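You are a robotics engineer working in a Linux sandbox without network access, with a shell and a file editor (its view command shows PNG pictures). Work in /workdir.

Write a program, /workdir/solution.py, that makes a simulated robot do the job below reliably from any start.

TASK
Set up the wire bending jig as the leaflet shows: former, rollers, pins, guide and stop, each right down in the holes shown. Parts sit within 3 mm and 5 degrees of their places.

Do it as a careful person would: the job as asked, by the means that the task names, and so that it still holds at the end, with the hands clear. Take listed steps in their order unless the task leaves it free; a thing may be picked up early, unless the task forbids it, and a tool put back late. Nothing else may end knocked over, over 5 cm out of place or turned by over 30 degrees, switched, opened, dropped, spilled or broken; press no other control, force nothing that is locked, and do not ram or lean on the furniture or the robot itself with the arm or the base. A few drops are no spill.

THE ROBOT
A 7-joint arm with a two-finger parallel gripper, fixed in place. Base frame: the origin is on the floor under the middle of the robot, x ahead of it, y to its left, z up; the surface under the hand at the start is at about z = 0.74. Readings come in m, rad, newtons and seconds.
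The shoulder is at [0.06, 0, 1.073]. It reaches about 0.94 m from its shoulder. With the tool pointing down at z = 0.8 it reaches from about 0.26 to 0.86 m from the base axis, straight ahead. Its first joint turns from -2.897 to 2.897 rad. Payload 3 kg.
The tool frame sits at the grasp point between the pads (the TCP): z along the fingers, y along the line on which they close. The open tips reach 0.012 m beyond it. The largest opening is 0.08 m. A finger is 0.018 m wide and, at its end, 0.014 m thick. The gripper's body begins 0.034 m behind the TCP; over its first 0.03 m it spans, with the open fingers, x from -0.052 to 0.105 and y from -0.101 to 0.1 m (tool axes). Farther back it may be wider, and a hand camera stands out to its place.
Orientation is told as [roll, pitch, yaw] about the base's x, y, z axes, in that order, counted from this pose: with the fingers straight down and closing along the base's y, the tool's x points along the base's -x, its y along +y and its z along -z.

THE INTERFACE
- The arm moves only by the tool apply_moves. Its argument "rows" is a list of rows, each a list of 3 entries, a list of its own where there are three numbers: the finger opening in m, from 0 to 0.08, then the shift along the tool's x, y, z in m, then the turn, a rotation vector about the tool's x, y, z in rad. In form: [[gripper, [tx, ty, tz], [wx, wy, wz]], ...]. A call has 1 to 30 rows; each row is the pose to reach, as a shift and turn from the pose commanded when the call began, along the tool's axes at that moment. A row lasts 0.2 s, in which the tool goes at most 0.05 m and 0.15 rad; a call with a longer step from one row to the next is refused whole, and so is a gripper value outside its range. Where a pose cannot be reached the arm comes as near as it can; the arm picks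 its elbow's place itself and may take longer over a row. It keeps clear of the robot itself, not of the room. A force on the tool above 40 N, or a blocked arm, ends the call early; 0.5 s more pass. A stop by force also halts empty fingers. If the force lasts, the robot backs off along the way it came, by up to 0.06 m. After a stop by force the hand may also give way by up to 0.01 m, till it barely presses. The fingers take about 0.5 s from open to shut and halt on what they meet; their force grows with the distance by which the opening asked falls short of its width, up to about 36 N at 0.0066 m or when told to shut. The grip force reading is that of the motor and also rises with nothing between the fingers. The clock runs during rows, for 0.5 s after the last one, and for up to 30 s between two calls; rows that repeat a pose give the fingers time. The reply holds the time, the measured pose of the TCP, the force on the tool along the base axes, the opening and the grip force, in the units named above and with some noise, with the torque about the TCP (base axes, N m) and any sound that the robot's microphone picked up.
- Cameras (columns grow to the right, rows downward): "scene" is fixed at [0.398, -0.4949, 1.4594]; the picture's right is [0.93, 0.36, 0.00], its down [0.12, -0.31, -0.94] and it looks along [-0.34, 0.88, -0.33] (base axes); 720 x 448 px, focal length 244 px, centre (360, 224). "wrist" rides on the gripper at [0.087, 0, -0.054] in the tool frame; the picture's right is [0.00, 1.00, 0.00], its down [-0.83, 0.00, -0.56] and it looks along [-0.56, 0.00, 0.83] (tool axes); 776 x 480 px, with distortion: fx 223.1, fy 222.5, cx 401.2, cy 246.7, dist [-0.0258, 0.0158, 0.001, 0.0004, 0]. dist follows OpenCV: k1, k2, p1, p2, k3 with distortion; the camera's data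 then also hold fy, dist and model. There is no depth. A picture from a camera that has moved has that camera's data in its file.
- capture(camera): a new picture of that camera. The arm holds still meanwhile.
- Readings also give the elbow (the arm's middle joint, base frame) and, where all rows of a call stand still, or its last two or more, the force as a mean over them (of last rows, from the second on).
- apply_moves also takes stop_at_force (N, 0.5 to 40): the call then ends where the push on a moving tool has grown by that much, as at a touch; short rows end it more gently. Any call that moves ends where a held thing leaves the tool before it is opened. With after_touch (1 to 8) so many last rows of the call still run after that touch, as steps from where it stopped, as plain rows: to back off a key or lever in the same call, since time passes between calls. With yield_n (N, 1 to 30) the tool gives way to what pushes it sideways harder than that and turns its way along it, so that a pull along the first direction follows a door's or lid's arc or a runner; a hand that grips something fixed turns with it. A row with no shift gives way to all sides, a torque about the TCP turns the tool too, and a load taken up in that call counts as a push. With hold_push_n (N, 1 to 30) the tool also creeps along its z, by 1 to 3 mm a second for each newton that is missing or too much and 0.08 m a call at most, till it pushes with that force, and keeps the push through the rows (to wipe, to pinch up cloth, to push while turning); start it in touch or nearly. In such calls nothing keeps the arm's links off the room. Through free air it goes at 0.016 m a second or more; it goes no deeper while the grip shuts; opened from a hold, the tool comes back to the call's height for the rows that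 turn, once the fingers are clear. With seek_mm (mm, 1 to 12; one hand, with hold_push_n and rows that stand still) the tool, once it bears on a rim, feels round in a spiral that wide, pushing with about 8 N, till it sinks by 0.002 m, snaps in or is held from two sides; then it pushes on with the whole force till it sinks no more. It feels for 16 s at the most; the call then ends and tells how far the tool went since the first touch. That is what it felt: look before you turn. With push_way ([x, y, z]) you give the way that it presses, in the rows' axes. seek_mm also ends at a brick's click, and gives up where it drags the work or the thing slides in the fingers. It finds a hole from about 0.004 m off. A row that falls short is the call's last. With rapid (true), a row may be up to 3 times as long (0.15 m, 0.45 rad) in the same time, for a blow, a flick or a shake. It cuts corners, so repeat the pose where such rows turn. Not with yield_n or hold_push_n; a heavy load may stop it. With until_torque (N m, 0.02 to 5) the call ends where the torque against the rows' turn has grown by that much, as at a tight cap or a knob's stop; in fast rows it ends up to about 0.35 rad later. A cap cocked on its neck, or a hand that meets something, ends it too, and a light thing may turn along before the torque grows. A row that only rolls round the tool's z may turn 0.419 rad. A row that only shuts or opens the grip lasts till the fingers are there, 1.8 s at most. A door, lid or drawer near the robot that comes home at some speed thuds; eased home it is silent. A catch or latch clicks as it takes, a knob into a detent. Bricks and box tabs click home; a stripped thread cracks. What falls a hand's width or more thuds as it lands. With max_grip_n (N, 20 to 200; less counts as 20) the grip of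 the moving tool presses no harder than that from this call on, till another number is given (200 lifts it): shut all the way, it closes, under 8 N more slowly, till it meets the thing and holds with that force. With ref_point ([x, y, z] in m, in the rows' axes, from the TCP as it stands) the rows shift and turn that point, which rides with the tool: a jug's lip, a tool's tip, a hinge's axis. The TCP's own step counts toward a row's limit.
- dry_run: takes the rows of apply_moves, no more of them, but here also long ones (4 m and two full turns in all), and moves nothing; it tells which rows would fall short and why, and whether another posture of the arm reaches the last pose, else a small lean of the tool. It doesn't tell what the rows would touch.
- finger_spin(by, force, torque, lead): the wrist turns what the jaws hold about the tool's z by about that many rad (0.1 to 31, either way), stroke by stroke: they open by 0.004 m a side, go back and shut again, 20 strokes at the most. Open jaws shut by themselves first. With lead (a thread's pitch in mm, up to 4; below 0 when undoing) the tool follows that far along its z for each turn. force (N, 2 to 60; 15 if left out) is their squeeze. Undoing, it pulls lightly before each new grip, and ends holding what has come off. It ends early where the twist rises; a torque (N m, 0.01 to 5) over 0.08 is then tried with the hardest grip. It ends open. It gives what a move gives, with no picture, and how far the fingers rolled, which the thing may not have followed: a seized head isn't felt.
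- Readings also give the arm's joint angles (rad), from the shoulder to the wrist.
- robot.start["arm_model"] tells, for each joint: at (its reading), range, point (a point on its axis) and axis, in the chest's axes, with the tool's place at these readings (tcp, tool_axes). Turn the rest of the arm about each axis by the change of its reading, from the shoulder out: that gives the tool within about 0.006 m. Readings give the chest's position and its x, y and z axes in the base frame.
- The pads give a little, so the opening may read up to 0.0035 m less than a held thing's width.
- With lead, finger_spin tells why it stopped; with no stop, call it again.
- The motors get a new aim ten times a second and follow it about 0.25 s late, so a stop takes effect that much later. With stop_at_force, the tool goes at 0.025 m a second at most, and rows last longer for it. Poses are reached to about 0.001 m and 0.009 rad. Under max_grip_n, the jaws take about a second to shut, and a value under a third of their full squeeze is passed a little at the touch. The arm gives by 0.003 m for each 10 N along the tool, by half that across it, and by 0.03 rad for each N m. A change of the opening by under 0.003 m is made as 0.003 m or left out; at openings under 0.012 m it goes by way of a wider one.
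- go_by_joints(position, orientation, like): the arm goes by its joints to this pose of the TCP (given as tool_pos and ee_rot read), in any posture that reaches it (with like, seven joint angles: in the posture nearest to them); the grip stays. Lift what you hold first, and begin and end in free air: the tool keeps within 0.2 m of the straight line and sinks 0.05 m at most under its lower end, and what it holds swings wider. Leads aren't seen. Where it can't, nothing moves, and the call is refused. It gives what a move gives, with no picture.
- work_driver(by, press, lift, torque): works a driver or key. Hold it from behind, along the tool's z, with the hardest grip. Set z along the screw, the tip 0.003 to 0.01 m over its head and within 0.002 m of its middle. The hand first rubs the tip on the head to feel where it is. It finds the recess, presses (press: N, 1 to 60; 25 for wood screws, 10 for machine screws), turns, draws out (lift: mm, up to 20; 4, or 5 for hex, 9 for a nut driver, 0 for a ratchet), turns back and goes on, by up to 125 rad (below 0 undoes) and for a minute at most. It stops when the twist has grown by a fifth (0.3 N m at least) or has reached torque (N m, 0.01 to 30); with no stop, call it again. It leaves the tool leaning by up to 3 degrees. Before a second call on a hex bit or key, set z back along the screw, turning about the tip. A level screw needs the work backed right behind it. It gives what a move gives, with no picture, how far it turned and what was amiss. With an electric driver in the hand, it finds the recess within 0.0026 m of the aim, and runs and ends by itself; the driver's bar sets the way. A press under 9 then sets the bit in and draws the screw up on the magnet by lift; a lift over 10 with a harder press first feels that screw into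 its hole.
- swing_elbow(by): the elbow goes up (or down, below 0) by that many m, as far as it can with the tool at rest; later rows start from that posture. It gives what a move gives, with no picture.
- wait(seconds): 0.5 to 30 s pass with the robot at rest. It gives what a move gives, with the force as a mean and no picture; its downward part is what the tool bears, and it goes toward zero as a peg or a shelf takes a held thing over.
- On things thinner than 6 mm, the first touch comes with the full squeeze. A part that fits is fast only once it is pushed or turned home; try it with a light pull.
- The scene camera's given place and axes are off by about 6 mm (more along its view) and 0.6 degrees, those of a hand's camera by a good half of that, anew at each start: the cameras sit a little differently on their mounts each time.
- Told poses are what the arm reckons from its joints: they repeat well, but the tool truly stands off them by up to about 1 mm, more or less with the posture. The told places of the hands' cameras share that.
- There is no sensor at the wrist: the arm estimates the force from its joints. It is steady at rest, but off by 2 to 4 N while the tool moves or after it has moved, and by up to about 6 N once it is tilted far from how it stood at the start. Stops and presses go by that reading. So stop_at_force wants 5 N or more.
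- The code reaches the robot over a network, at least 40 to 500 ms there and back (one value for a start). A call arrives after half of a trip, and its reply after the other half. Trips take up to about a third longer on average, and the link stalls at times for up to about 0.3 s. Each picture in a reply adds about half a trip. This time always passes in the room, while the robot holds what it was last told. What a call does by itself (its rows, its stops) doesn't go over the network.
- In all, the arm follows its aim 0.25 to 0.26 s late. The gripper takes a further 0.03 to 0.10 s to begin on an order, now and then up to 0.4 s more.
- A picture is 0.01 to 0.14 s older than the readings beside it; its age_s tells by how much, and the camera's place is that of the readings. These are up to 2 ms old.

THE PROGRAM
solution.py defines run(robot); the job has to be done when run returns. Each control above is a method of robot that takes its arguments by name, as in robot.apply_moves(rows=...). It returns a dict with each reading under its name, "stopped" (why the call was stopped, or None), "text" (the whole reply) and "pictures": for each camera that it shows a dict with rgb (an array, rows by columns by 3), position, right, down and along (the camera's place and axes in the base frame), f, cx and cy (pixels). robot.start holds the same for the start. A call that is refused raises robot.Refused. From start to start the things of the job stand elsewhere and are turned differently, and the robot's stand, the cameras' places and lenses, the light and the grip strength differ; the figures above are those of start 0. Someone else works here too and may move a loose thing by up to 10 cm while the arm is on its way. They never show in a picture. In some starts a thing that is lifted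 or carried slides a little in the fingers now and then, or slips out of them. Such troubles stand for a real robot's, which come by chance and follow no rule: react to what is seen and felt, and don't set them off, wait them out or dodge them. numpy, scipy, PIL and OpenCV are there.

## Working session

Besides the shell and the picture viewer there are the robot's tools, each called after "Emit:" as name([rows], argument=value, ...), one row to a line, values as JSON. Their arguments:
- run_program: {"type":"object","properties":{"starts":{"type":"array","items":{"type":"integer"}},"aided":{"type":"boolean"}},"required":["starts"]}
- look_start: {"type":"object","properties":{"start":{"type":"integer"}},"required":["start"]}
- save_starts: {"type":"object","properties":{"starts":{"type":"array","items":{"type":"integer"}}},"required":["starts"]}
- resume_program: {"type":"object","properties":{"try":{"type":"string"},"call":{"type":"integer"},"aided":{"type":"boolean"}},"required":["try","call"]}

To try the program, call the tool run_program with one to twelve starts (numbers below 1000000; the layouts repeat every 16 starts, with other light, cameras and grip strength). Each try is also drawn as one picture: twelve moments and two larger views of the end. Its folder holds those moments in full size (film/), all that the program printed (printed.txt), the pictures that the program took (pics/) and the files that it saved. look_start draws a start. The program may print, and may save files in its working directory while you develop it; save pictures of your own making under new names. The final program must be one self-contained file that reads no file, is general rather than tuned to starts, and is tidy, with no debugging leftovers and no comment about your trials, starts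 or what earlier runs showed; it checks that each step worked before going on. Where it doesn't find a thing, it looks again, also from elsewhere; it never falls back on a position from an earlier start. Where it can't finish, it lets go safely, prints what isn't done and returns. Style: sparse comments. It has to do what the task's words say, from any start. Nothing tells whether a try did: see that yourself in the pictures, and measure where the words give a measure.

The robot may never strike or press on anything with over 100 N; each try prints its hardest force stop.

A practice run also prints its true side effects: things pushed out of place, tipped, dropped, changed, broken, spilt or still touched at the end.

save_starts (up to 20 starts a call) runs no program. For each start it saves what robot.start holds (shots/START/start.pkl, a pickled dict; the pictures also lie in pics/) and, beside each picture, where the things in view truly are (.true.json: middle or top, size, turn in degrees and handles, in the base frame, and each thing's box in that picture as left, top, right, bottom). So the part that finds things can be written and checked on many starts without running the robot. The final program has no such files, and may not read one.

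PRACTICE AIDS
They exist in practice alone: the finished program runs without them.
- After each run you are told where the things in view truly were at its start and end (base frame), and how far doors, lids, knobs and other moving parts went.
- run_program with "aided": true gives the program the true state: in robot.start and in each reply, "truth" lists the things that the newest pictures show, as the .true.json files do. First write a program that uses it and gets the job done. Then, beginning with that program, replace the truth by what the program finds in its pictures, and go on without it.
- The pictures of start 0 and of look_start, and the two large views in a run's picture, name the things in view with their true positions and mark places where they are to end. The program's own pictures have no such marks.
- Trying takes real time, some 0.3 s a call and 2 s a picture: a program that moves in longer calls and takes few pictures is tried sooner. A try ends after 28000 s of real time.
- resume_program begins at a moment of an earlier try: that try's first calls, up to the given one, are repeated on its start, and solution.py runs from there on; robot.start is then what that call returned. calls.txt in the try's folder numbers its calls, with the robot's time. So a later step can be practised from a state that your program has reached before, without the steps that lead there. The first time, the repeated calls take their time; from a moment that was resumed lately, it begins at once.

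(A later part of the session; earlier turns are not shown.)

```bash
cd /workdir && cat dev/src/60_arm.py dev/src/70_plan.py
```

```text
# ---------------------------------------------------------------- the arm

WIDEST = 0.08
FELL_SHORT = "the arm fell short"
JOINT_SPARE = np.array([0.1] * 6 + [0.4])
STRAIGHT_ELBOW = 0.5
FOREARM = ([box_mm([-52, -58, -30], [52, 125, 30], 8, pose(rot_y(k * math.pi / 3))) for k in range(3)]
           + [box_mm([-57, -33, -380], [57, 33, 0], 8, pose(rot_z(k * math.pi / 3))) for k in range(3)]
           + [box_mm([-45, 0, -200], [45, 120, 0], 8)])


class Chain:
    """The arm's kinematics, for many postures at once."""

    def __init__(self, start):
        model = start["arm_model"]
        chest = pose(np.array(start["chest axes"], float).T, start["chest position"])
        self.at, self.points = np.array(model["at"], float), moved(chest, model["point"])
        self.axes = unit(np.array(model["axis"], float) @ chest[:3, :3].T)
        self.low, self.high = np.array(model["range"], float).T
        self.tool = chest @ pose(Rotation.from_matrix(np.array(model["tool_axes"]).T).as_matrix(), model["tcp"])

    def forward(self, joints):
        """The tool's poses and each joint's point and axis."""
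        T = np.tile(np.eye(4), (len(joints), 1, 1))
        points, axes = [], []
        for point, axis, angles in zip(self.points, self.axes, (joints - self.at).T):
            points.append(T[:, :3, :3] @ point + T[:, :3, 3])
            axes.append(T[:, :3, :3] @ axis)
            step = np.tile(np.eye(4), (len(joints), 1, 1))
            step[:, :3, :3] = rot(angles[:, None] * axis)
            step[:, :3, 3] = point - step[:, :3, :3] @ point
            T = T @ step
        return T @ self.tool, np.stack(points, 1), np.stack(axes, 1)

    def solve(self, targets, seed=None, rounds=40):
        """Postures with the elbow up that reach the poses, and whether they do."""
        targets = np.reshape(targets, (-1, 4, 4))
        joints = np.zeros((len(targets), 7)) + ([0, 0.5, 0, 1.8, 0, 0.85, 0] if seed is None else seed)
        if seed is None:
            joints[:, 0] = np.arctan2(targets[:, 1, 3], targets[:, 0, 3])
            rest = Rotation.from_matrix(self.forward(joints)[0][:, :3, :3].transpose(0, 2, 1) @ targets[:, :3, :3])
            middle = (self.low[6] + self.high[6]) / 2
            twist = 2 * np.arctan2(*rest.as_quat()[:, 2:].T)
            joints[:, 6] = (twist - middle + math.pi) % (2 * math.pi) - math.pi + middle
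        low, high = self.low + JOINT_SPARE, self.high - JOINT_SPARE
        low[3] = STRAIGHT_ELBOW
        for _ in range(rounds):
            joints = np.clip(joints, low, high)
            tools, points, axes = self.forward(joints)
            miss = np.hstack([targets[:, :3, 3] - tools[:, :3, 3],
                              0.3 * rotvec(targets[:, :3, :3] @ tools[:, :3, :3].transpose(0, 2, 1))])
            reached = np.linalg.norm(miss, axis=1) < 0.5 * MM
            if reached.all():
                break
            pull = np.concatenate([np.cross(axes, tools[:, None, :3, 3] - points), 0.3 * axes], -1)
            drift = (pull @ miss[..., None])[..., 0]
            pull *= ~((joints <= low) & (drift < 0) | (joints >= high) & (drift > 0))[..., None]
            damping = (2e-5 + 0.3 * (miss ** 2).sum(1))[:, None, None] * np.eye(6)
            joints = joints + (pull @ np.linalg.solve(pull.transpose(0, 2, 1) @ pull + damping, miss[..., None]))[..., 0]
        return np.clip(joints, low, high), reached & (np.abs(joints[:, 2]) < 1.5)

    def wrists(self, joints):
        """Frames at the sixth joint, with z along the forearm and y along that joint's axis."""
        _, points, axes = self.forward(joints)
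        frames = np.tile(np.eye(4), (len(joints), 1, 1))
        frames[:, :3] = np.stack([np.cross(axes[:, 5], axes[:, 4]), axes[:, 5], axes[:, 4], points[:, 5]], -1)
        return frames


def tool_of(reading):
    return pose(Rotation.from_euler("xyz", reading["ee_rot"]).as_matrix() @ TOOL_DOWN, reading["tool_pos"])


def line(A, B, step=30 * MM, turn=0.11):
    """The poses after A on the straight way to B."""
    distance, angle = apart(A, B)
    count = max(1, math.ceil(max(distance / step, angle / turn)))
    return [between(A, B, k / count) for k in range(1, count + 1)]


def thinned(start, poses, step):
    """Leaves out the poses that rows of that length can skip."""
    kept = [start]
    for here, after in zip(poses, poses[1:]):
        if np.greater(apart(kept[-1], after), (step, 0.13)).any():
            kept.append(here)
    return kept[1:] + poses[-1:]


class Arm:
    """Moves the arm and keeps track of the pose that it was last told."""

    def __init__(self, robot):
        self.robot, self.chain = robot, Chain(robot.start)
        self.reading = robot.start
        self.aim, self.opening = self.tool, float(np.clip(self.width, 0, WIDEST))
        self.mount = Mount(inverse(self.tool) @ camera_frame(robot.start["pictures"]["wrist"]))

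    @property
    def tool(self):
        return tool_of(self.reading)

    @property
    def width(self):
        return self.reading["grip_width"]

    @property
    def joints(self):
        return np.array(self.reading["joint angles"], float)

    def rows(self, poses):
        steps = [inverse(self.aim) @ T for T in poses]
        return [[self.opening, step[:3, 3].tolist(), rotvec(step[:3, :3]).tolist()] for step in steps]

    def follow(self, poses, opening=None, **options):
        """Goes through the poses and comes to rest. Gives the reason if the arm stopped on the way, else None."""
        if opening is not None:
            self.opening = float(min(opening, WIDEST))
        for first in range(0, len(poses), 29):
            batch = list(poses[first:first + 29])
            self.reading = self.robot.apply_moves(rows=self.rows(batch + batch[-1:]), **options)
            self.aim = batch[-1]
            if not self.reading["stopped"] and self.lags(2.5 * MM, 0.02):
                dbg('   lag', apart(self.aim, self.tool), self.joints, self.reading['text'][:200].replace('\n', ' '))  #D
                self.reading = self.robot.wait(seconds=1.0)
            reason = self.reading["stopped"] or (FELL_SHORT if self.lags(6 * MM, 0.06) else None)
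            if reason or self.lags(2.5 * MM, 0.02):
                dbg('   off', apart(self.aim, self.tool), reason and reason[:40])  #D
                self.aim = self.tool
            if reason:
                return reason
        return None

    def lags(self, distance, angle):
        return np.greater(apart(self.aim, self.tool), (distance, angle)).any()

    def go(self, T, step=30 * MM, **options):
        return self.follow(line(self.aim, T, step), **options)

    def shift(self, by, step=10 * MM, **options):
        return self.go(shifted(self.aim, by), step, **options)

    def trim(self, T):
        """Makes up for what the tool lags behind its aim, so that it stands at T."""
        tool = self.tool
        lag = rot(0.5 * rotvec(self.aim[:3, :3] @ tool[:3, :3].T))
        return self.go(pose(lag @ T[:3, :3], T[:3, 3] + self.aim[:3, 3] - tool[:3, 3]), 5 * MM)

    def grip(self, opening):
        return self.follow([self.aim] * 3, opening)

    def raise_elbow(self):
        """The elbow drifts sideways as the tool moves, and the plans count on its being up."""
        if abs(self.joints[2]) > 0.35:
            self.reading = self.robot.swing_elbow(by=0.3)

    def untangle(self, T):
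        """Goes to T by the joints, into the posture that the plans count on."""
        angles = Rotation.from_matrix(T[:3, :3] @ TOOL_DOWN).as_euler("xyz")
        self.reading = self.robot.go_by_joints(position=T[:3, 3].tolist(), orientation=angles.tolist(),
                                               like=self.chain.solve(T)[0][0].tolist())
        self.aim = self.tool

    def look(self):
        return View(self.robot.capture(camera="wrist")["pictures"]["wrist"], self.mount, self.width)


# ---------------------------------------------------------------- planning grips and ways

BACK_OFF = 40 * MM
PAD_MIDDLE = 3 * MM
PICK_PLAY = 12 * MM
RELEASE_PLAY = 8 * MM
REGRIP_COST = 1.2
ALL_ROUND = range(0, 360, 15)

# Where the pads take a part (mm, degrees): x, height, the height they must stay above, turn (None if round), width.
Handle = collections.namedtuple("Handle", "x height floor turn width cost")
BLOCK_HANDLES = [Handle(0, 18, 0, 0, 19.2, 0), Handle(0, 18, 0, 90, 43.4, 0.05), Handle(0, 25, 0, 90, 43.4, 0.2),
                 Handle(12.5, 18, 0, 0, 19.2, 0.4), Handle(-12.5, 18, 0, 0, 19.2, 0.4)]
HANDLES = {FORMER: [Handle(0, 24, 12.6, None, 21.6, 0), Handle(5, 8, 0, 0, 64.6, 0.5), Handle(-4.3, 8, 0, 90, 52.3, 0.8)],
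           ROLLER: [Handle(0, 10, 0, None, 30.6, 0), Handle(0, 25, 14.4, None, 15.7, 0.1)],
           PIN: [Handle(0, 17, 0, None, 14.6, 0), Handle(0, 25, 0, None, 14.6, 0.1)],
           GUIDE: BLOCK_HANDLES, STOP: BLOCK_HANDLES}
SEAT = box_mm([-300, -300, -200], [300, 300, -0.5], 0)
BLOCK_RESTS = [rot_x(math.pi / 2), rot_y(math.pi / 2)]
RESTS = {FORMER: [rot_y(math.pi / 2)], ROLLER: [rot_y(math.pi / 2)], PIN: [rot_y(math.pi / 2)],
         GUIDE: BLOCK_RESTS, STOP: BLOCK_RESTS}


def backed(tools, distance):
    return tools @ pose(None, [0, 0, -distance])


def hand_boxes(opening):
    return finger_boxes(min(opening, WIDEST)) + HAND_BODY


@functools.lru_cache(None)
def grips_of(kind):
    """Poses of the tool in the part's frame, their handles and their costs."""
    frames, handles, costs = [], [], []
    for handle in HANDLES[kind]:
        some = []
        turns = range(0, 360, 15) if handle.turn is None else (handle.turn, handle.turn + 180)
        for turn, pitch in itertools.product(np.radians(turns[:1] if kind.symmetry != "none" else turns),
                                             np.radians(np.arange(-90, 91, 5))):
            corner = 9 * (abs(math.cos(pitch)) + abs(math.sin(pitch)))
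            middle = pose(rot_z(turn), [handle.x * MM, 0, max(handle.height, handle.floor + 2.5 + corner) * MM])
            for overhang, extra in ((corner, 0), (7.5, 0.15), (5, 0.35))[:3 if abs(pitch) > 0.3 else 1]:
                pads = pose(rot_y(pitch) @ TOOL_DOWN, [np.sign(pitch) * (corner - overhang) * MM, 0, 0])
                some.append((middle @ backed(pads, PAD_MIDDLE), handle.cost + extra))
        room = slack([frame for frame, _ in some], hand_boxes((handle.width + 10) * MM), kind.boxes)
        for frame, cost in itertools.compress(some, room > 0):
            frames.append(frame)
            handles.append(handle)
            costs.append(cost)
    return np.array(frames), handles, np.array(costs)


def squared(hold, handle):
    """The part's pose in the tool after the shutting fingers have turned and centred it."""
    closing = hold[1, :3]
    normal = unit(closing * [1, 1, 0]) if handle.turn is None else rot_z(math.radians(handle.turn))[:, 1]
    turn = hold[:3, :3] @ turn_onto(normal * np.sign(normal @ closing), closing)
    pads = moved(inverse(hold), PAD_MIDDLE * UP)
    middle = pads - normal * (normal @ (pads - [handle.x * MM, 0, 0]))
    return pose(turn, moved(hold, middle) * [1, 0, 1] - turn @ middle)


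def twisted(kind, T, pick, twist):
    """The pick with the tool turned by twist, or None if the fingers would not then shut well on the part."""
    tool, handle = pick.tool @ pose(twist), pick.handle
    x, y, z = moved(inverse(tool) @ T, kind.skin).T
    y = y[(np.abs(x) < 10 * MM) & (z < 13 * MM)]
    if not len(y) or np.ptp(y) > min((handle.width + 20) * MM, WIDEST - PICK_PLAY):
        return None
    tool = tool @ pose(None, [0, (y.min() + y.max()) / 2, 0])
    hold = squared(inverse(tool) @ T, handle)
    askew = apart(hold, inverse(tool) @ T)[1]
    pads = moved(inverse(hold), PAD_MIDDLE * UP) / MM
    cost = handle.cost + 4 * askew ** 2 + 0.006 * ((abs(pads[0]) - abs(handle.x)) ** 2 + pads[1] ** 2)
    return Pick(cost, tool, 2 * round((np.ptp(y) + PICK_PLAY) / 2, 3), hold, handle) if askew < 0.5 else None


def viewpoint(camera, target, distance, yaw, pitch, up):
    """The tool's pose that puts the target that far from the camera, up rad above the picture's middle."""
    turn = rot_z(yaw) @ rot_y(pitch) @ TOOL_DOWN
    return pose(turn, target - turn @ (camera[:3, 3] + distance * rot_y(up) @ camera[:3, 2]))


def lean_cost(tools):
    lean = np.arccos(np.clip(-tools[..., 2, 2], -1, 1))
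    slope = np.abs(tools[..., 2, 1])
    return np.where((lean < 1.4) & (slope < 0.55), 0.5 * lean ** 2 + 0.1 * lean + 2 * slope, np.inf)


# A way to take a part, and one to leave it: its pose then, and whether that is in holes.
Pick = collections.namedtuple("Pick", "cost tool opening hold handle")
Transfer = collections.namedtuple("Transfer", "cost pick goal seats")


class Planner:
    def __init__(self, chain, scene, others):
        self.chain, self.scene, self.others = chain, scene, others
        self.obstacles = ([scene.bench, scene.wall] + scene.blockers + scene.trays + scene.things
                          + [box for part in others for box in part.boxes])

    def postures(self, tools, seed=None, overlap=0.0):
        """The postures for the poses and what they cost: infinite where out of reach or not clear."""
        joints, reached = self.chain.solve(tools, seed)
        room = slack(self.chain.wrists(joints), FOREARM, self.obstacles)
        cost = (0.8 * ramp(joints[:, 3], 0.95, 0.5) + 0.3 * np.abs(joints[:, 2]) + 0.3 * (1 - room / AMPLE) ** 2
                + 0.03 * np.abs(joints[:, 6]))
        return joints, np.where(reached & (room >= -overlap), cost, np.inf)

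    def rate(self, tools, openings, overlap=0.0):
        """What it costs to come to these poses and to leave them along the fingers."""
        cost = lean_cost(tools)
        for opening in np.unique(openings):
            k = np.flatnonzero((openings == opening) & np.isfinite(cost))
            for distance, weight in ((0, 0.3), (BACK_OFF / 2, 0.3), (BACK_OFF, 0.1)):
                room = slack(backed(tools[k], distance), hand_boxes(opening), self.obstacles)
                cost[k] += np.where(room >= -overlap, weight * (1 - room / AMPLE) ** 2, np.inf)
                k = k[room >= -overlap]
        k = np.flatnonzero(np.isfinite(cost))
        if len(k):
            joints, posture = self.postures(tools[k], overlap=overlap)
            cost[k] += posture
            for near in (backed(tools[k], BACK_OFF), pose(None, BACK_OFF * UP) @ tools[k]):
                cost[k[~self.chain.solve(near, joints, 12)[1]]] = np.inf
        return cost

    def cheapest(self, goals, frames, openings, costs, count):
        """The best pairs of a goal and a grip as (cost, goal, grip)."""
        tools = goals[:, None] @ frames[None]
        bounds = lean_cost(tools) + costs
        order = np.argsort(bounds, axis=None)[:np.isfinite(bounds).sum()]
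        best = []
        for first in range(0, len(order), 400):
            goal, grip = np.unravel_index(order[first:first + 400], bounds.shape)
            if len(best) == count and best[-1][0] < bounds[goal[0], grip[0]]:
                break
            rated = zip(self.rate(tools[goal, grip], openings[grip]) + costs[goal, grip], goal, grip)
            best = sorted(best + [entry for entry in rated if np.isfinite(entry[0])])[:count]
        return best

    def vacant(self, kind, goals, spare):
        boxes = [box for part in self.others for box in part.boxes] + self.scene.things + self.scene.leaflets
        return np.array(goals)[slack(goals, kind.boxes, boxes) > spare]

    def spare_holes(self, kind):
        """Free seats along the plate's rim, where a part can be stood up and taken anew."""
        goals = []
        for hole, turn in itertools.product(HOLES, range(0, 360, 360 if kind.symmetry == "round" else 90)):
            T = pose(rot_z(math.radians(turn)), hole) @ pose(None, -kind.pegs[0])
            pegs = moved(T, kind.pegs)
            on_plate = (np.abs(pegs[:, :2]) < [4.5 * PITCH, 2.5 * PITCH]).all()
            if on_plate and (np.abs(T[:2, 3]) > [3.2 * PITCH, 1.2 * PITCH]).any():
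                goals.append(self.scene.plate @ T)
        return self.vacant(kind, goals, 3 * MM)

    def spare_bench(self, kind, rests):
        """Poses on the open bench, with the part turned as one of the rests."""
        grid = self.scene.grid
        free = self.scene.bare.copy()
        for part in self.others:
            free &= np.linalg.norm(grid - part.centre, axis=-1) > part.kind.radius
        room = np.minimum(ndimage.distance_transform_edt(np.pad(free, 1))[1:-1, 1:-1] * CELL, 0.11)
        worth = room - 0.2 * np.abs(np.hypot(grid[..., 0], grid[..., 1]) - 0.55)
        worth -= 0.05 * np.linalg.norm(grid - self.scene.plate[:3, 3] - [0, 0.15, 0], axis=-1)
        goals = []
        for _ in range(2):
            spot = grid.reshape(-1, 3)[worth.argmax()]
            worth[np.linalg.norm(grid - spot, axis=-1) < 0.1] = -1
            for rest, turn in itertools.product(rests, range(0, 360, 30)):
                R = rot_z(math.radians(turn)) @ rest
                place = spot - R @ kind.middle
                goals.append(pose(R, [*place[:2], self.scene.level - (kind.corners @ R.T)[:, 2].min()]))
        return self.vacant(kind, goals, 0.9 * AMPLE)

    def picks(self, kind, T):
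        """The grips that lie square on the part and can be reached."""
        frames, handles, costs = grips_of(kind)
        widths = np.array([handle.width for handle in handles]) * MM
        if kind.symmetry == "round":
            T = pose(rot_z(math.atan2(T[1, 2], T[0, 2])) @ rot_y(tilt_of(T)), T[:3, 3])
        poses = np.array(kind.alike(T))
        rated = np.full((len(poses), len(frames)), np.inf)
        openings = np.zeros_like(rated)
        for play, extra in ((PICK_PLAY, 0), (7 * MM, 0.6)):
            which, grip = np.nonzero(np.isinf(rated))
            openings[which, grip] = widths[grip] + play
            rated[which, grip] = self.rate(poses[which] @ frames[grip], openings[which, grip]) + costs[grip] + extra
        return [Pick(rated[which, k], poses[which] @ frames[k], openings[which, k], inverse(frames[k]), handles[k])
                for k, which in enumerate(rated.argmin(0)) if np.isfinite(rated[which, k])]

    def askew_picks(self, kind, T):
        """For a part in a tight place: grips that are twisted at random, and bred for the room that they leave."""
        chance = np.random.default_rng(0)
        pool = [Pick(cost, alike @ frame, 0, inverse(frame), handle)
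                for alike in kind.alike(T) for frame, handle, cost in zip(*grips_of(kind))]
        for spread, overlap in ((0.25, 30 * MM), (0.15, 15 * MM), (0.08, 6 * MM), (0.04, 0)):
            twists = rot(chance.normal(0, spread, (2500, 3)))
            brood = [twisted(kind, T, pool[chance.integers(len(pool))], twist) for twist in twists]
            brood = [pick for pick in brood if pick]
            rated = self.rate(np.array([pick.tool for pick in brood]), np.array([pick.opening for pick in brood]), overlap)
            brood = [pick._replace(cost=pick.cost + cost) for pick, cost in zip(brood, rated) if np.isfinite(cost)]
            sound = (pick for pick in sorted(brood, key=lambda pick: pick.cost)
                     if slack(inverse(T) @ pick.tool, hand_boxes(pick.opening), kind.boxes)[0] > 0
                     and slack(inverse(pick.hold), hand_boxes(pick.handle.width * MM + RELEASE_PLAY), kind.boxes + [SEAT])[0] > 0)
            pool = list(itertools.islice(sound, 40))
            if not pool:
                break
        return pool

    def transfers(self, kind, picks, seat, depth=2, count=6):
        """Ways to bring the part to its seat, or else a step nearer, the best first."""
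        def ways(places, extra, seats):
            goals = np.array([kind.alike(place) for place in places]).reshape(-1, 4, 4)
            extra = np.repeat(extra, len(goals) // max(len(places), 1))
            return [Transfer(cost, picks[grip], goals[goal], seats)
                    for cost, goal, grip in self.cheapest(goals, frames, openings, costs + extra[:, None], count)]

        if not picks:
            return []
        frames, costs = np.array([inverse(pick.hold) for pick in picks]), np.array([pick.cost for pick in picks])
        openings = np.array([pick.handle.width * MM + RELEASE_PLAY for pick in picks])
        found = ways(self.vacant(kind, [seat], -3 * MM), [0.0], True)
        if not found or found[0].cost > REGRIP_COST + costs.min():
            holes = self.spare_holes(kind)
            found += ways(holes, np.full(len(holes), REGRIP_COST), True)
        if depth > 1 and all(way.cost > 3 * REGRIP_COST for way in found):
            rests = self.spare_bench(kind, RESTS[kind])
            after = [min([way.cost for way in self.transfers(kind, self.picks(kind, rest), seat, 1, 1)] + [np.inf])
                     for rest in rests]
            found += ways(rests, np.array(after) + REGRIP_COST, False)
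        return sorted(found, key=lambda way: way.cost)

    def viewpoints(self, point, camera, joints, twist, count=3):
        """Clear poses from which the camera sees that point near by and from different sides."""
        radial = math.atan2(point[1], point[0]) + twist
        tools = np.array([viewpoint(camera, point, distance, radial + yaw, pitch, 0.15) for distance in (0.15, 0.2, 0.26)
                          for yaw in np.radians(np.arange(-120, 121, 20)) for pitch in (0.25, 0, -0.3, -0.6)])
        tools = tools[slack(tools, hand_boxes(WIDEST), self.obstacles) >= AMPLE]
        postures, cost = self.postures(tools)
        cost += lean_cost(tools)
        eyes = (tools @ camera)[:, :3, 3]
        around = point + 12 * MM * np.vstack([np.eye(3), -np.eye(3)])
        hiding = [box for box in self.obstacles if not box.holds(point, 2 * MM)]
        seen = np.array([1 - np.any([box.cuts(eye, around) for box in hiding], 0).mean() for eye in eyes])
        worth = (seen + 0.1) / np.linalg.norm(eyes - point, axis=1) ** 1.5 / (1 + cost)
        ways, chosen = unit(eyes - point), []
        novelty = np.full(len(tools), 0.6)
        for _ in range(min(count, np.count_nonzero(worth))):
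            chosen.append((worth * novelty).argmax())
            novelty = np.minimum(novelty, np.linalg.norm(ways - ways[chosen[-1]], axis=1))
        return tools[list(min(itertools.permutations(chosen),
                              key=lambda order: np.abs(np.diff([joints, *postures[list(order)]], axis=0)).sum()))]

    def route(self, start, joints, goal, boxes):
        """Poses from start to goal along which the boxes on the tool, and the forearm, keep clear."""
        ends = np.array([joints, self.chain.solve(goal, rounds=80)[0][0]])
        need = min(0.7 * AMPLE, *slack([start, goal], boxes, self.obstacles)) - 0.5 * MM
        a, b = start[:3, 3], goal[:3, 3]
        ways = [([a, b], 0, 1)]
        for rise, retreat in itertools.product((0, 0.04, 0.09, 0.16, 0.24), (0, 0.06, 0.14, 0.24)):
            height = max(a[2], b[2]) + rise
            vias = [np.array([*(end[:2] - unit(end[:2]) * min(retreat, max(np.linalg.norm(end[:2]) - 0.45, 0))), height])
                    for end in (a, b)]
            ways.append(([a, *vias, b], 1, 2))
        best, most = None, -np.inf
        for corners, first, last in sorted(ways, key=lambda way: np.linalg.norm(np.diff(way[0], axis=0), axis=1).sum()):
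            places, shares_turned = [a], [0.0]
            for k, (here, there) in enumerate(zip(corners, corners[1:])):
                turns = np.abs(ends[1] - ends[0]).max() + apart(start, goal)[1] if k == first else 0
                steps = math.ceil(max(np.linalg.norm(there - here) / (15 * MM), turns / 0.09, 1))
                places += list(np.linspace(here, there, steps + 1)[1:])
                shares_turned += list(np.linspace(k > first, k >= first, steps + 1)[1:])
            share = np.array(shares_turned)[:, None]
            seeds = ends[0] + share * (ends[1] - ends[0])
            tools = self.chain.forward(seeds)[0]
            errors = [rotvec(T[:3, :3] @ tool[:3, :3].T) for T, tool in ((start, tools[0]), (goal, tools[-1]))]
            tools[:, :3, :3] = rot((1 - share) * errors[0] + share * errors[1]) @ tools[:, :3, :3]
            tools[:, :3, 3] = places
            room = slack(tools, boxes, self.obstacles).min()
            if room > most and np.isfinite(self.postures(tools[2:], seeds[2:])[1]).all():
                best, most = list(tools[1:]), room
                if room >= need:
                    break
        return best if most >= min(need, 0) else None
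```

```bash
cd /workdir && cat dev/src/80_job.py; cat dev/t24.py dev/t27.py dev/t28.py dev/t16.py dev/data.py dev/lg.sh
```

```text
# ---------------------------------------------------------------- the job

SLOTS = [(kind, place) for kind in KINDS for place in kind.places]
CRUISE = 1.0
FINGERTIPS = 12 * MM
TOUCH = 8
PUSH = 12
TRIES = 10
PLATE_VIEWS = [(0.2, -1.5, 0), (0.2, 0, -0.25), (0.2, 1.5, 0), (0.19, 0, 0.35)]
SURVEYS = [[(0.42, -0.1), (0.42, 0.2), (0.42, 0.45), (0.42, 0.7),
            (0.68, 0.72), (0.68, 0.55), (0.68, 0.35), (0.68, 0.15), (0.68, -0.1)],
           [(0.55, -0.3), (0.36, -0.35), (0.34, 0.05), (0.34, 0.32), (0.34, 0.58), (0.55, 0.6), (0.55, 0.3), (0.55, 0.05)]]


def sits(kind, seat, views, blockers):
    """Whether the views show such a part right down in that seat."""
    prior = trust(kind, seat, np.eye(3), seat[:3, 3], (0.15, 0.15, 5), (0.005, 0.005, 0.01))
    T, agree = refine(kind, seat, views, blockers, (5, 3, 3), prior)
    fit = match(kind, T, views, blockers)
    aside, proud = np.linalg.norm(T[:2, 3] - seat[:2, 3]), T[2, 3] - seat[2, 3]
    dbg('sits', kind.name, 'agree %.2f fit %.2f' % (agree, fit), (T[:3, 3] - seat[:3, 3]) * 1000, 'tilt %.1f' % np.degrees(tilt_of(T)))  #D
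    snap('sits', kind, T, views)  #D
    return aside < 1.8 * MM and -4 * MM < proud < 1.8 * MM and agree > 0.3 and fit > 0.7


def fit_in_hand(kind, hold, view, downs):
    """The part's pose in the tool, and its fit. downs are the ways, in the tool's axes, along which it may have slid.

    One outline cannot tell depth or pitch, so these are kept as they were."""
    T, pads = view.tool @ hold, moved(view.tool, PAD_MIDDLE * UP)
    downs = np.array(downs) * [1, 0, 1] @ view.tool[:3, :3].T
    prior = trust(kind, T, T[:3, :3], pads, (0.1, 0.1, 0.1), (0.002, 0.002, 0.02 if kind is FORMER else 0.002), 1.5 * MM * downs)
    rated = []
    for sag in (0, 3, 6, 9, 12):
        seen, agree = refine(kind, shifted(T, sag * MM * downs.mean(0)), [view], [], (5, 3, 3), prior)
        fit = match(kind, seen, [view], [])
        rated.append((agree + 2 * fit - 25 * apart(seen, T)[0], seen, fit))
    _, seen, fit = max(rated, key=lambda entry: entry[0])
    dbg('  hand', 'score %.2f fit %.2f' % (_, fit), (seen[:3, 3] - T[:3, 3]) @ view.tool[:3, :3] * 1000, rotvec(T[:3, :3].T @ seen[:3, :3]), 'width %.1f' % (view.opening * 1000))  #D
    snap('hand', kind, seen, [view])  #D
    return inverse(view.tool) @ seen, fit


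class Job:
    def __init__(self, robot):
        self.arm = Arm(robot)
        self.chance = np.random.default_rng(0)
        self.plate = self.scene = None
        self.parts = []
        self.seated = [None] * len(SLOTS)
        self.carried = self.grip = None
        self.failed_picks = []

    @property
    def loose(self):
        return [part for part in self.parts if part not in self.seated]

    def seat(self, slot):
        return self.plate @ SLOTS[slot][1]

    def planner(self, without=None):
        return Planner(self.arm.chain, self.scene, [part for part in self.parts if part is not without])

    def blockers(self, without):
        return self.scene.blockers + [box for part in self.parts if part is not without for box in part.boxes]

    # ---- going places

    def go(self, goal, **options):
        reason = self.arm.go(goal, **options)
        if reason:
            raise Retry(reason)

    def travel(self, goal):
        """Goes round all that is known to stand in the way."""
        arm, boxes = self.arm, hand_boxes(self.arm.width)
        if self.carried:
            boxes = boxes + [Box(self.grip.hold @ box.frame, box.half, 8 * MM) for box in self.carried.kind.boxes]
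        for _ in range(3):
            arm.raise_elbow()
            way = self.planner(self.carried).route(arm.aim, arm.joints, goal, boxes)
            if way is None:
                dbg('no way', goal[:3, 3], goal[:3, 2], arm.joints)  #D
                raise Retry("there is no clear way")
            way = thinned(arm.aim, way, (20 if self.carried else 35) * MM)
            for stretch in np.array_split(way, math.ceil(len(way) / 16)):
                reason = arm.follow(stretch)
                if reason:
                    break
                arm.raise_elbow()
            if reason != FELL_SHORT:
                break
        if reason:
            raise Retry(reason)

    def cruise(self, x, y):
        """Goes to a spot high over the bench, with the hand down and open."""
        arm, goal = self.arm, pose(TOOL_DOWN, [*unit(np.array([x, y])) * np.clip(math.hypot(x, y), 0.45, 0.78), CRUISE])
        below = CRUISE - arm.aim[2, 3]
        if below > 10 * MM and self.scene:
            self.travel(goal)
        elif below > 10 * MM:
            self.go(shifted(arm.aim, below * UP))
        reason = arm.go(goal, 45 * MM, opening=WIDEST)
        if reason not in (None, FELL_SHORT):
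            raise Retry(reason)
        arm.raise_elbow()

    # ---- looking

    def meet_plate(self):
        """Finds the plate, and learns the camera's true place and colours from it."""
        arm = self.arm
        plate, count = find_plate(arm.look())
        for y in (-0.1, 0.25, -0.45, 0.55):
            if count < 30:
                self.cruise(0.5, y)
                plate, count = find_plate(arm.look())
        if count < 30:
            raise Retry("the plate is not to be seen")
        self.cruise(*plate[:2, 3])
        views = []
        for distance, yaw, pitch in PLATE_VIEWS:
            self.go(viewpoint(arm.mount.told, plate[:3, 3], distance, yaw, pitch, 0.35), step=40 * MM)
            views.append(arm.look())
        plate = calibrate(views, plate, arm.mount, 50 * MM)
        learn_colours(views, plate, arm.mount)
        dbg('plate', plate[:3, 3] * 1000, arm.mount.error * 1000)  #D
        plate[2, 3] = self.feel_height(plate)
        self.plate = calibrate(views, plate, arm.mount, 0.05 * MM)
        dbg('plate', self.plate[:3, 3] * 1000, arm.mount.error * 1000)  #D

    def feel_height(self, plate):
        """The height of the plate's top, by a light touch of the fingertips."""
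        spot = pose(TOOL_DOWN, moved(plate, [PITCH / 2, PITCH / 2, FINGERTIPS]))
        self.go(shifted(spot, 50 * MM * UP), opening=0.015)
        self.go(shifted(spot, 10 * MM * UP), step=10 * MM)
        touched = self.arm.shift(-20 * MM * UP, 1.2 * MM, stop_at_force=TOUCH)
        height = self.arm.tool[2, 3] - FINGERTIPS
        self.go(shifted(spot, 60 * MM * UP))
        if not touched or abs(height - plate[2, 3]) > 7 * MM:
            raise Retry("the plate is not where it was seen")
        return height

    def survey(self):
        """Maps the bench and finds the parts that are not yet seated, from more places if some are missing."""
        views, seated = [], [part for part in self.seated if part]
        kinds = [kind for kind in KINDS if sum(part.kind is kind for part in seated) < len(kind.places)]
        for spots in SURVEYS:
            for x, y in spots:
                self.cruise(x, self.plate[1, 3] + y)
                views.append(self.arm.look())
            scene, parts = Scene(self.plate, views), list(seated)
            for found in find_parts(scene, views, kinds) if kinds else []:
                same = [np.linalg.norm(part.centre - found.centre) for part in parts if part.kind is found.kind]
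                if len(same) < len(found.kind.places) and min(same + [1]) > 12 * MM:
                    parts.append(found)
            scene.find_things(parts)
            self.scene, self.parts = scene, parts
            dbg('survey', [(p.kind.name, p.centre.round(3).tolist(), round(np.degrees(tilt_of(p.T))), round(float(p.fit), 2)) for p in self.loose])  #D
            if len(parts) == len(SLOTS):
                break

    def look_round(self, point):
        views = []
        for tool in self.planner().viewpoints(point, self.arm.mount.told, self.arm.joints, self.chance.uniform(-0.17, 0.17)):
            self.travel(tool)
            if self.arm.opening < WIDEST:
                self.arm.grip(WIDEST)
            views.append(self.arm.look())
        if len(views) < 2:
            raise Retry("there is no room to look from")
        return views

    def examine(self, part):
        """Measures the part from near by, and makes sure that its neighbours are still where they were."""
        views = self.look_round(part.centre)
        T, fit = locate(part.kind, part.centre, views, self.blockers(part), self.scene, [part.T])
        dbg('examine', part.kind.name, 'fit %.2f' % fit, T is not None and (T[:3, 3] * 1000, 'tilt %.1f' % np.degrees(tilt_of(T))))  #D
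        T is None or snap('examine', part.kind, T, views)  #D
        if fit < 0.7:
            raise Retry(f"the {part.kind.name} is not where it was")
        part.T = T
        for other in self.loose:
            foreseen, found, _ = np.sum([overlap(other.kind, other.T, view, self.blockers(other)) for view in views], 0)
            if foreseen > 300 and found < 0.4 * foreseen:
                dbg('other', other.kind.name, foreseen, found)  #D
                snap('other', other.kind, other.T, views)  #D
                raise Retry(f"a {other.kind.name} is not where it was")
        self.book(part, views)

    def book(self, part, views):
        """Notes the part as seated if it is seen to sit in a free place of its kind."""
        for slot, (kind, _) in enumerate(SLOTS):
            near = kind is part.kind and not self.seated[slot] and apart(part.T, self.seat(slot))[0] < 7 * MM
            if near and sits(kind, self.seat(slot), views, self.blockers(part)):
                part.T, self.seated[slot] = self.seat(slot), part

    def look_in_hand(self):
        kind, view = self.carried.kind, self.arm.look()
        hold, fit = fit_in_hand(kind, self.grip.hold, view, [-self.grip.tool[2, :3], -view.tool[2, :3]])
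        if fit < 0.45:
            raise Retry(f"the {kind.name} is not in the fingers as it should be")
        self.grip = self.grip._replace(hold=hold, tool=view.tool)
        return view

    def inspect(self):
        """Looks the seated parts over, and counts as loose any that is not right down in its place."""
        views = []
        for distance, yaw, pitch in PLATE_VIEWS:
            tool = viewpoint(self.arm.mount.told, self.plate[:3, 3] + 15 * MM * UP, distance, yaw, pitch, 0.35)
            self.travel(tool)
            self.arm.grip(WIDEST)
            views.append(self.arm.look())
        for slot, part in enumerate(self.seated):
            if part and not sits(part.kind, self.seat(slot), views, self.blockers(part)):
                self.seated[slot] = None

    # ---- handling

    def take(self, part, pick):
        arm, kind = self.arm, part.kind
        arm.grip(pick.opening)
        self.failed_picks.append(pick.tool)
        self.travel(backed(pick.tool, BACK_OFF))
        view, way_out = arm.look(), arm.aim
        prior = trust(kind, part.T, np.eye(3), part.centre, (0.25, 0.25, 0.1), (0.003, 0.003, 0.005))
        T, agree = refine(kind, part.T, [view], self.blockers(part), (4, 3, 3), prior)
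        fit = match(kind, T, [view], self.blockers(part))
        dbg('last look', 'agree %.2f fit %.2f' % (agree, fit), (T[:3, 3] - part.T[:3, 3]) * 1000)  #D
        snap('last', kind, T, [view])  #D
        if fit < 0.55 or apart(T, part.T)[0] > 3 * MM:
            raise Retry(f"the {kind.name} is not where it was")
        tool = shifted(pick.tool, moved(T, kind.middle) - part.centre)
        reason = arm.go(tool, 4 * MM, stop_at_force=TOUCH) or arm.trim(tool)
        hold = squared(inverse(arm.tool) @ T, pick.handle)
        reason = reason or arm.grip(0)
        dbg('closed', reason, 'width %.1f/%.1f' % (arm.width * 1000, pick.handle.width), arm.reading['grasp_force'], arm.reading['ft_force'], (arm.tool[:3, 3] - tool[:3, 3]) * 1000)  #D
        if reason or abs(arm.width / MM - pick.handle.width + 0.5) > 3:
            arm.grip(pick.opening)
            arm.go(way_out, 8 * MM)
            raise Retry(reason or f"the fingers did not shut well on the {kind.name}")
        self.failed_picks.pop()
        self.carried, self.grip = part, pick._replace(cost=0.0, hold=hold)
        self.go(shifted(arm.aim, BACK_OFF * UP), step=5 * MM)
        self.look_in_hand()

    def insert(self, goal):
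        """Lowers the pegs into their holes, feeling for them if need be. Tells whether they went in."""
        arm, planned = self.arm, goal @ inverse(self.grip.hold)
        self.travel(shifted(planned, (PEG_LENGTH + 45 * MM) * UP))
        self.go(shifted(planned, (PEG_LENGTH + 16 * MM) * UP), step=6 * MM)
        view = self.look_in_hand()
        goal = self.carried.kind.nearest_alike(goal, planned @ self.grip.hold)
        told = view.frame
        align(view, self.plate)
        tool = told @ inverse(view.frame) @ goal @ inverse(self.grip.hold)
        distance, angle = apart(tool, planned)
        if distance < 3 * MM and angle < 0.05:
            for height in (8 * MM, 4 * MM):
                arm.trim(shifted(tool, (PEG_LENGTH + height) * UP))
                dbg('trim', (arm.tool[:3, 3] - tool[:3, 3]) * 1000, rotvec(arm.tool[:3, :3] @ tool[:3, :3].T))  #D
            reason = arm.shift(-(PEG_LENGTH + 12 * MM) * UP, 1.5 * MM, stop_at_force=PUSH)
            first = arm.tool[2, 3]
            dbg('insert', self.carried.kind.name, reason and reason[:30], (arm.tool[:3, 3] - tool[:3, 3]) * 1000, arm.reading['ft_force'])  #D
            if first - tool[2, 3] > 2 * MM:
                arm.follow([arm.aim] * 4, hold_push_n=PUSH, seek_mm=4, push_way=(-UP @ arm.aim[:3, :3]).tolist())
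                dbg('SEEK', (arm.tool[:3, 3] - tool[:3, 3]) * 1000, arm.reading['ft_force'], arm.reading['stopped'])  #D
            if arm.tool[2, 3] < max(tool[2, 3] + 6 * MM, first - 4 * MM):
                return True
        self.go(shifted(arm.aim, 25 * MM * UP), step=5 * MM)
        return False

    def lay_down(self, goal):
        tool = goal @ inverse(self.grip.hold)
        self.travel(shifted(tool, BACK_OFF * UP))
        self.arm.go(shifted(tool, -3 * MM * UP), 2.5 * MM, stop_at_force=6)
        dbg('laid', (self.arm.tool[:3, 3] - tool[:3, 3]) * 1000, self.arm.reading['ft_force'])  #D
        return True

    def release(self):
        arm = self.arm
        self.carried.T = arm.tool @ self.grip.hold
        self.carried = None
        arm.grip(arm.width + RELEASE_PLAY)
        self.go(backed(arm.aim, BACK_OFF), step=8 * MM)

    def deliver(self, way, seat):
        """Sets the part down as planned, or elsewhere if that no longer suits the way it lies in the fingers."""
        kind, planner = self.carried.kind, self.planner(self.carried)
        for _ in range(5):
            goal = kind.nearest_alike(way.goal, way.goal @ inverse(way.pick.hold) @ self.grip.hold)
            if np.isinf(planner.rate((goal @ inverse(self.grip.hold))[None], np.array([self.arm.width + RELEASE_PLAY]), 1.5 * MM)[0]):
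                ways = planner.transfers(kind, [self.grip], seat)
                dbg('replan', ways and (ways[0].cost, ways[0].goal[:3, 3]))  #D
                if not ways:
                    break
                way, goal = ways[0], ways[0].goal
            if self.insert(goal) if way.seats else self.lay_down(goal):
                return self.release()
        raise Retry(f"the {kind.name} does not go into its place")

    def advance(self, slot):
        """Brings a part into that place, or a step nearer to it."""
        kind, seat = SLOTS[slot][0], self.seat(slot)
        spares = [part for part in self.loose if part.kind is kind]
        if not spares:
            raise Retry(f"no {kind.name} is to be seen")
        part = min(spares, key=lambda part: np.linalg.norm(part.centre - seat[:3, 3]))
        self.examine(part)
        if part in self.seated:
            return
        planner = self.planner(part)
        for source in (planner.picks, planner.askew_picks):
            picks = [pick for pick in source(kind, part.T)
                     if all(np.greater(apart(pick.tool, tool), (5 * MM, 0.2)).any() for tool in self.failed_picks)]
            for way in planner.transfers(kind, picks, seat)[:1]:
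                dbg('PLAN', kind.name, source.__name__, 'cost %.2f' % way.cost, tuple(way.pick.handle), 'z', way.pick.tool[:3, 2], 'goal', way.goal[:3, 3], way.seats, 'z', (way.goal @ inverse(way.pick.hold))[:3, 2])  #D
                self.take(part, way.pick)
                self.deliver(way, seat)
                return self.book(part, [self.arm.look()])
        self.failed_picks = []
        raise Retry(f"the {kind.name} cannot be reached")

    def empty_hand(self):
        """Lays a part that is still held on the open bench, or failing that on what is under it."""
        arm = self.arm
        if self.carried and arm.width < 8 * MM:
            self.carried = None
            arm.shift(30 * MM * UP)
        if self.carried:
            planner, hold = self.planner(self.carried), self.grip.hold
            goals = planner.spare_bench(self.carried.kind, [(arm.tool @ hold)[:3, :3]])
            best = planner.cheapest(goals, inverse(hold)[None], np.array([arm.width + RELEASE_PLAY]), np.zeros((len(goals), 1)), 1)
            try:
                if not best:
                    raise Retry("there is no room on the bench")
                self.lay_down(goals[best[0][1]])
            except Retry:
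                arm.shift((self.scene.level - arm.aim[2, 3]) * UP, 2.5 * MM, stop_at_force=6)
            self.release()

    def work(self):
        tries, fresh, inspected = [0] * len(SLOTS), False, False
        for _ in range(TRIES * len(SLOTS)):
            todo = [slot for slot in range(len(SLOTS)) if not self.seated[slot] and tries[slot] < TRIES]
            if inspected and not todo:
                break
            try:
                self.empty_hand()
                if self.plate is None:
                    self.meet_plate()
                if not fresh:
                    self.survey()
                fresh, inspected = True, False
                if todo:
                    tries[todo[0]] += 1
                    self.advance(todo[0])
                else:
                    self.inspect()
                    inspected = True
            except Retry as trouble:
                print(f"Looking again: {str(trouble)[:70]}")
                dbg('RETRY', trouble)  #D
                DEBUG['retries'] = DEBUG.get('retries', 0) + 1  #D
                if DEBUG['retries'] > 7: return  #D
                fresh = False

    def finish(self):
        """Leaves the hand empty and clear of everything, and tells what is not done."""
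        try:
            self.empty_hand()
            self.cruise(0.45, self.arm.aim[1, 3])
        except Retry as trouble:
            print(f"Could not park the arm: {trouble}")
        missing = [kind.name for (kind, _), part in zip(SLOTS, self.seated) if not part]
        print(f"Not done: {', '.join(missing)}" if missing else "The jig is set up.")


def run(robot):
    job = Job(robot)
    DEBUG['job'] = job  #D
    try:
        job.work()
    finally:
        job.finish()
from data import *
import sol
poses=pickle.load(open('dev/poses.pkl','rb'))
np.set_printoptions(precision=2)
def setup(s,name='stop block'):
    f=f'/tmp/scene_{s}.pkl'
    D=load(s); vs=D['views']['survey']+D['views']['cal']; sc=Scene(D['plate'],vs); ch=Chain(D['start'])
    parts=[Part(KN[t['name']],poses[s,j],1) for j,t in enumerate(D['parts'])]; sc.find_things(parts)
    kind=KN[name]; p=[q for q in parts if q.kind is kind][0]
    for k in KINDS[:KINDS.index(kind)]:
        for q,pl in zip([q for q in parts if q.kind is k],k.places): q.T=D['plate']@pl
    return D,sc,ch,p,Planner(ch,sc,[q for q in parts if q is not p])
if __name__=='__main__':
  for s in map(int,sys.argv[1:]):
    D,sc,ch,p,pl=setup(s); kind=p.kind; seat=D['plate']@kind.places[0]
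    print('==',s,'seat',seat[:3,3],'leaflets',[(b.frame[:3,3],b.half) for b in sc.leaflets],'things',[(b.frame[:3,3],b.half) for b in sc.things])
    for src in (pl.picks,pl.askew_picks):
        P=src(kind,p.T); print(src.__name__,len(P))
        for q in sorted(P,key=lambda q:q.cost)[:4]:
            print('   c%.2f'%q.cost,q.handle.width,q.opening,'z',q.tool[:3,2],'q',ch.solve(q.tool)[0][0],'mid',moved(q.hold,kind.middle)*1000,'axis in tool',q.hold[:3,2])
        if P:
            for g in kind.alike(seat):
                T=g@inverse(P[0].hold); print('     seat z',T[:3,2],'lean',lean_cost(T),'room',slack(T,hand_boxes(P[0].handle.width*MM+RELEASE_PLAY),pl.obstacles)*1000,pl.postures(T[None]))
            print('   spare holes',len(pl.spare_holes(kind)), 'transfers',[(w.cost,w.seats) for w in pl.transfers(kind,P,seat)[:2]])
from t24 import *
# margins for uprighting each kind from the open bench
s=int(sys.argv[1])
def lean(T): return '%2.0f(%+.0f)'%(np.degrees(math.acos(-T[2,2].clip(-1,1))),np.degrees(math.atan2(-T[1,2],-T[0,2])))
for name in sys.argv[2:]:
    D,sc,ch,p,pl=setup(s,[n for n in KN if name in n][0]); kind=p.kind
    for place in kind.places:
        seat=D['plate']@place; t0=time.time(); o=[]
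        for rest in pl.spare_bench(kind,RESTS[kind][:1]):
            W=pl.transfers(kind,pl.picks(kind,rest),seat,1,1)
            if W:
                w=W[0]; T=w.goal@inverse(w.pick.hold)
                o.append((w.cost,'%s yaw%.0f c%.2f w%.0f pick%s room%.1f -> %s %s room%.1f q%s'%(rest[:2,3],np.degrees(math.atan2(rest[1,2],rest[0,2])),w.cost,w.pick.handle.width,lean(w.pick.tool),1000*slack(w.pick.tool,hand_boxes(w.pick.opening),pl.obstacles)[0],np.round(moved(inverse(D['plate']),w.goal[:3,3])[:2]*1000),lean(T),1000*slack(T,hand_boxes(w.pick.handle.width*MM+RELEASE_PLAY),pl.obstacles)[0],ch.solve(T)[0][0][2:])))
        print(name,len(o),'%.0fs'%(time.time()-t0)); [print('   ',x[1]) for x in sorted(o)[:3]]
from t24 import *
s=25; D,sc,ch,p,pl=setup(s,'stop block'); kind=STOP
frames,handles,costs=grips_of(kind)
rests=pl.spare_bench(kind,RESTS[kind][:1]); holes=pl.spare_holes(kind); print([ (np.round(moved(inverse(D['plate']),h[:3,3])[:2]*1000)).tolist() for h in holes])
names=['f1','f2','f3','f1','f2','f3','palm','palm2','bracket','cam','arm','w1','w2']
for f,h,c in zip(frames,handles,costs):
    if h.turn!=90 or h.height!=25 or abs(f[1,2])<0.3 or h.turn!=90: continue
    if f[1,2]>0: continue
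    pitch=np.degrees(math.acos(-f[2,2]))*np.sign(f[2,0])
    if abs(pitch)>66 or abs(pitch)<27: continue
    T=np.array([a@f for r in rests[:1] for a in kind.alike(r)]); T=T[T[:,2,2].argmin()]
    rooms=[slack(T,[b],[sc.bench])[0]*1000 for b in hand_boxes(0.055)]
    G=np.array([a@f for r in holes for a in kind.alike(r)]); R=np.array([slack(G,[b],pl.obstacles) for b in hand_boxes(0.052)])*1000
    q,pc=pl.postures(G); k=R.min(0).argmax(); ok=np.isfinite(pc)
    k2=np.where(ok,R.min(0),-99).argmax()
    print('p%4.0f c%.2f pick %s %5.1f | ins %s %5.1f reach %d | reachable %s %5.1f'%(pitch,c,names[np.argmin(rooms)],min(rooms),names[R[:,k].argmin()],R[:,k].min(),ok[k],names[R[:,k2].argmin()],R[:,k2].min()),np.round(moved(inverse(D['plate']),(G[k2]@inverse(f))[:3,3])[:2]*1000),q[k2][2:])
from data import *
poses=pickle.load(open('dev/poses.pkl','rb'))
def lean(T): return '%2.0f(%+.0f)'%(np.degrees(math.acos(-T[2,2].clip(-1,1))),np.degrees(math.atan2(-T[1,2],-T[0,2])))
for s in map(int,sys.argv[1:]):
    D=load(s); vs=D['views']['survey']+D['views']['cal']; sc=Scene(D['plate'],vs); ch=Chain(D['start'])
    parts=[Part(KN[t['name']],poses[s,k],1) for k,t in enumerate(D['parts'])]
    if s==31: parts[0].T=pose(None,np.array(D['parts'][0]['centre'])-[0,0,0.0085])
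    sc.find_things(parts); done=[]; print('==',s)
    for kind in KINDS:
        for place in kind.places:
            p=[p for p in parts if p.kind is kind and p not in done][0]; seat=D['plate']@place
            pl=Planner(ch,sc,[q for q in parts if q is not p]); o=[]
            for n in range(4):
                t0=time.time(); W=pl.transfers(kind,pl.picks(kind,p.T),seat)
                if not W: W=pl.transfers(kind,pl.askew_picks(kind,p.T),seat); o.append('ASKEW')
                if not W: o.append('NONE'); break
                w=W[0]; Tn=p.T if kind.symmetry!='round' else None
                direct=np.linalg.norm(w.goal[:3,3]-seat[:3,3])<1e-4
                o.append('t%.0f c%.2f w%.0f+%.0f lean%s -> %s %.1fs'%(np.degrees(tilt_of(p.T)),w.cost,w.pick.handle.width,w.pick.opening*1000-w.pick.handle.width,lean(w.pick.tool)+' room%.1f askew%.0f'%(1000*slack(w.pick.tool,hand_boxes(w.pick.opening),pl.obstacles)[0],np.degrees(apart(kind.nearest_alike(p.T,w.pick.tool@w.pick.hold),w.pick.tool@w.pick.hold)[1])),'seat' if direct else ('hole%s'%np.round(moved(inverse(D['plate']),w.goal[:3,3])[:2]*1000) if w.seats else 'bench%s'%np.round(w.goal[:2,3],2)),time.time()-t0))
                p.T=w.goal
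                if direct: break
            done.append(p)
            if len(o)>1 or 'NONE' in o or w.cost>0.9: print('  ',kind.name,' | '.join(o))
import sys,time,pickle,glob; sys.path.insert(0,'/workdir/dev')
from sol import *
np.set_printoptions(precision=4,suppress=True,linewidth=170)
def tool_of(o): return pose(Rotation.from_euler('xyz',o['ee_rot']).as_matrix()@TOOL_DOWN,o['tool_pos'])
import os
def load(s,cal=True):
    D=pickle.load(open(glob.glob(f'/workdir/runs/00[678]_start{s}/log.pkl')[0],'rb')); L=D['log']
    Ts=[inverse(tool_of(l['o']))@camera_frame(l['c']) for l in L]
    told=pose(Rotation.from_matrix([T[:3,:3] for T in Ts]).mean().as_matrix(),np.mean([T[:3,3] for T in Ts],0))
    m=Mount(told); D['mount']=m
    D['views']={}
    for l in L: D['views'].setdefault(l['tag'],[]).append(View(l['c'],m,0.08))
    f=f'/workdir/dev/cache_{s}.pkl'
    if cal:
        if os.path.exists(f): P,e=pickle.load(open(f,'rb')); m.settle(e)
        else:
            P,n=find_plate(D['views']['cal'][0]); P=calibrate(D['views']['cal'],P,m,0.05); pickle.dump((P,m.error),open(f,'wb'))
        D['plate']=P; learn_colours(D['views']['cal'],P,m)
    return D

COL=dict(orange=(0,128,255),brass=(0,230,230),green=(0,200,0),blue=(255,80,0),red=(0,0,255),wood=(40,60,120),bench=(120,150,170),paper=(255,255,255))
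def labelimg(v):
    o=np.zeros(v.rgb.shape,np.float32)
    for k,c in COL.items(): o+=v.colour(k)[...,None]/255*np.array(c)
    o[v.free==0]*=0.3
    return o.clip(0,255).astype(np.uint8)
def grid(ims,cols):
    ims=list(ims)
    h=max(i.shape[0] for i in ims); w=max(i.shape[1] for i in ims)
    ims=[cv2.copyMakeBorder(np.ascontiguousarray(i),0,h-i.shape[0],0,w-i.shape[1],0) for i in ims]
    while len(ims)%cols: ims.append(ims[0]*0)
    return np.vstack([np.hstack(ims[i:i+cols]) for i in range(0,len(ims),cols)])
KN={'bow former':FORMER,'brass roller':ROLLER,'bending pin':PIN,'wire guide':GUIDE,'stop block':STOP}
def overlay(kind,T,v,S=4,half=48,blockers=()):
    c=v.project(moved(T,kind.middle)); lo=np.rint(c-half).astype(int)
    M=np.float32([[S,0,-lo[0]*S],[0,S,-lo[1]*S]])
    im=cv2.warpAffine(v.rgb[...,::-1],M,(2*half*S,2*half*S),flags=cv2.INTER_CUBIC)
    im=(255*(im/255.)**0.7).astype(np.uint8)
    for piece,_,uv in outlines(kind,T,v):
        cv2.polylines(im,[np.rint((uv-lo)*S*16).astype(np.int32)],True,(255,255,255) if piece.colour!='steel' else (255,255,0),1,cv2.LINE_AA,4)
    return im
def bbox_centre(kind,T): return moved(T,(kind.corners.min(0)+kind.corners.max(0))/2)
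#!/bin/bash
# lg.sh RUN FROM TO [grep -v pattern]
awk -v a=$2 -v b=$3 '$1>=a && $1<=b {$2="";$3=""; print}' runs/$1/debug.txt | grep -vE "elbow|trim|align${4:+|$4}" | sed -E 's/np.float64//g; s/array//g; s/stopped in row/row/; s/the commanded pose is now the measured one//; s/ +/ /g; s/\[ /[/g' | cut -c1-${W:-170}
```

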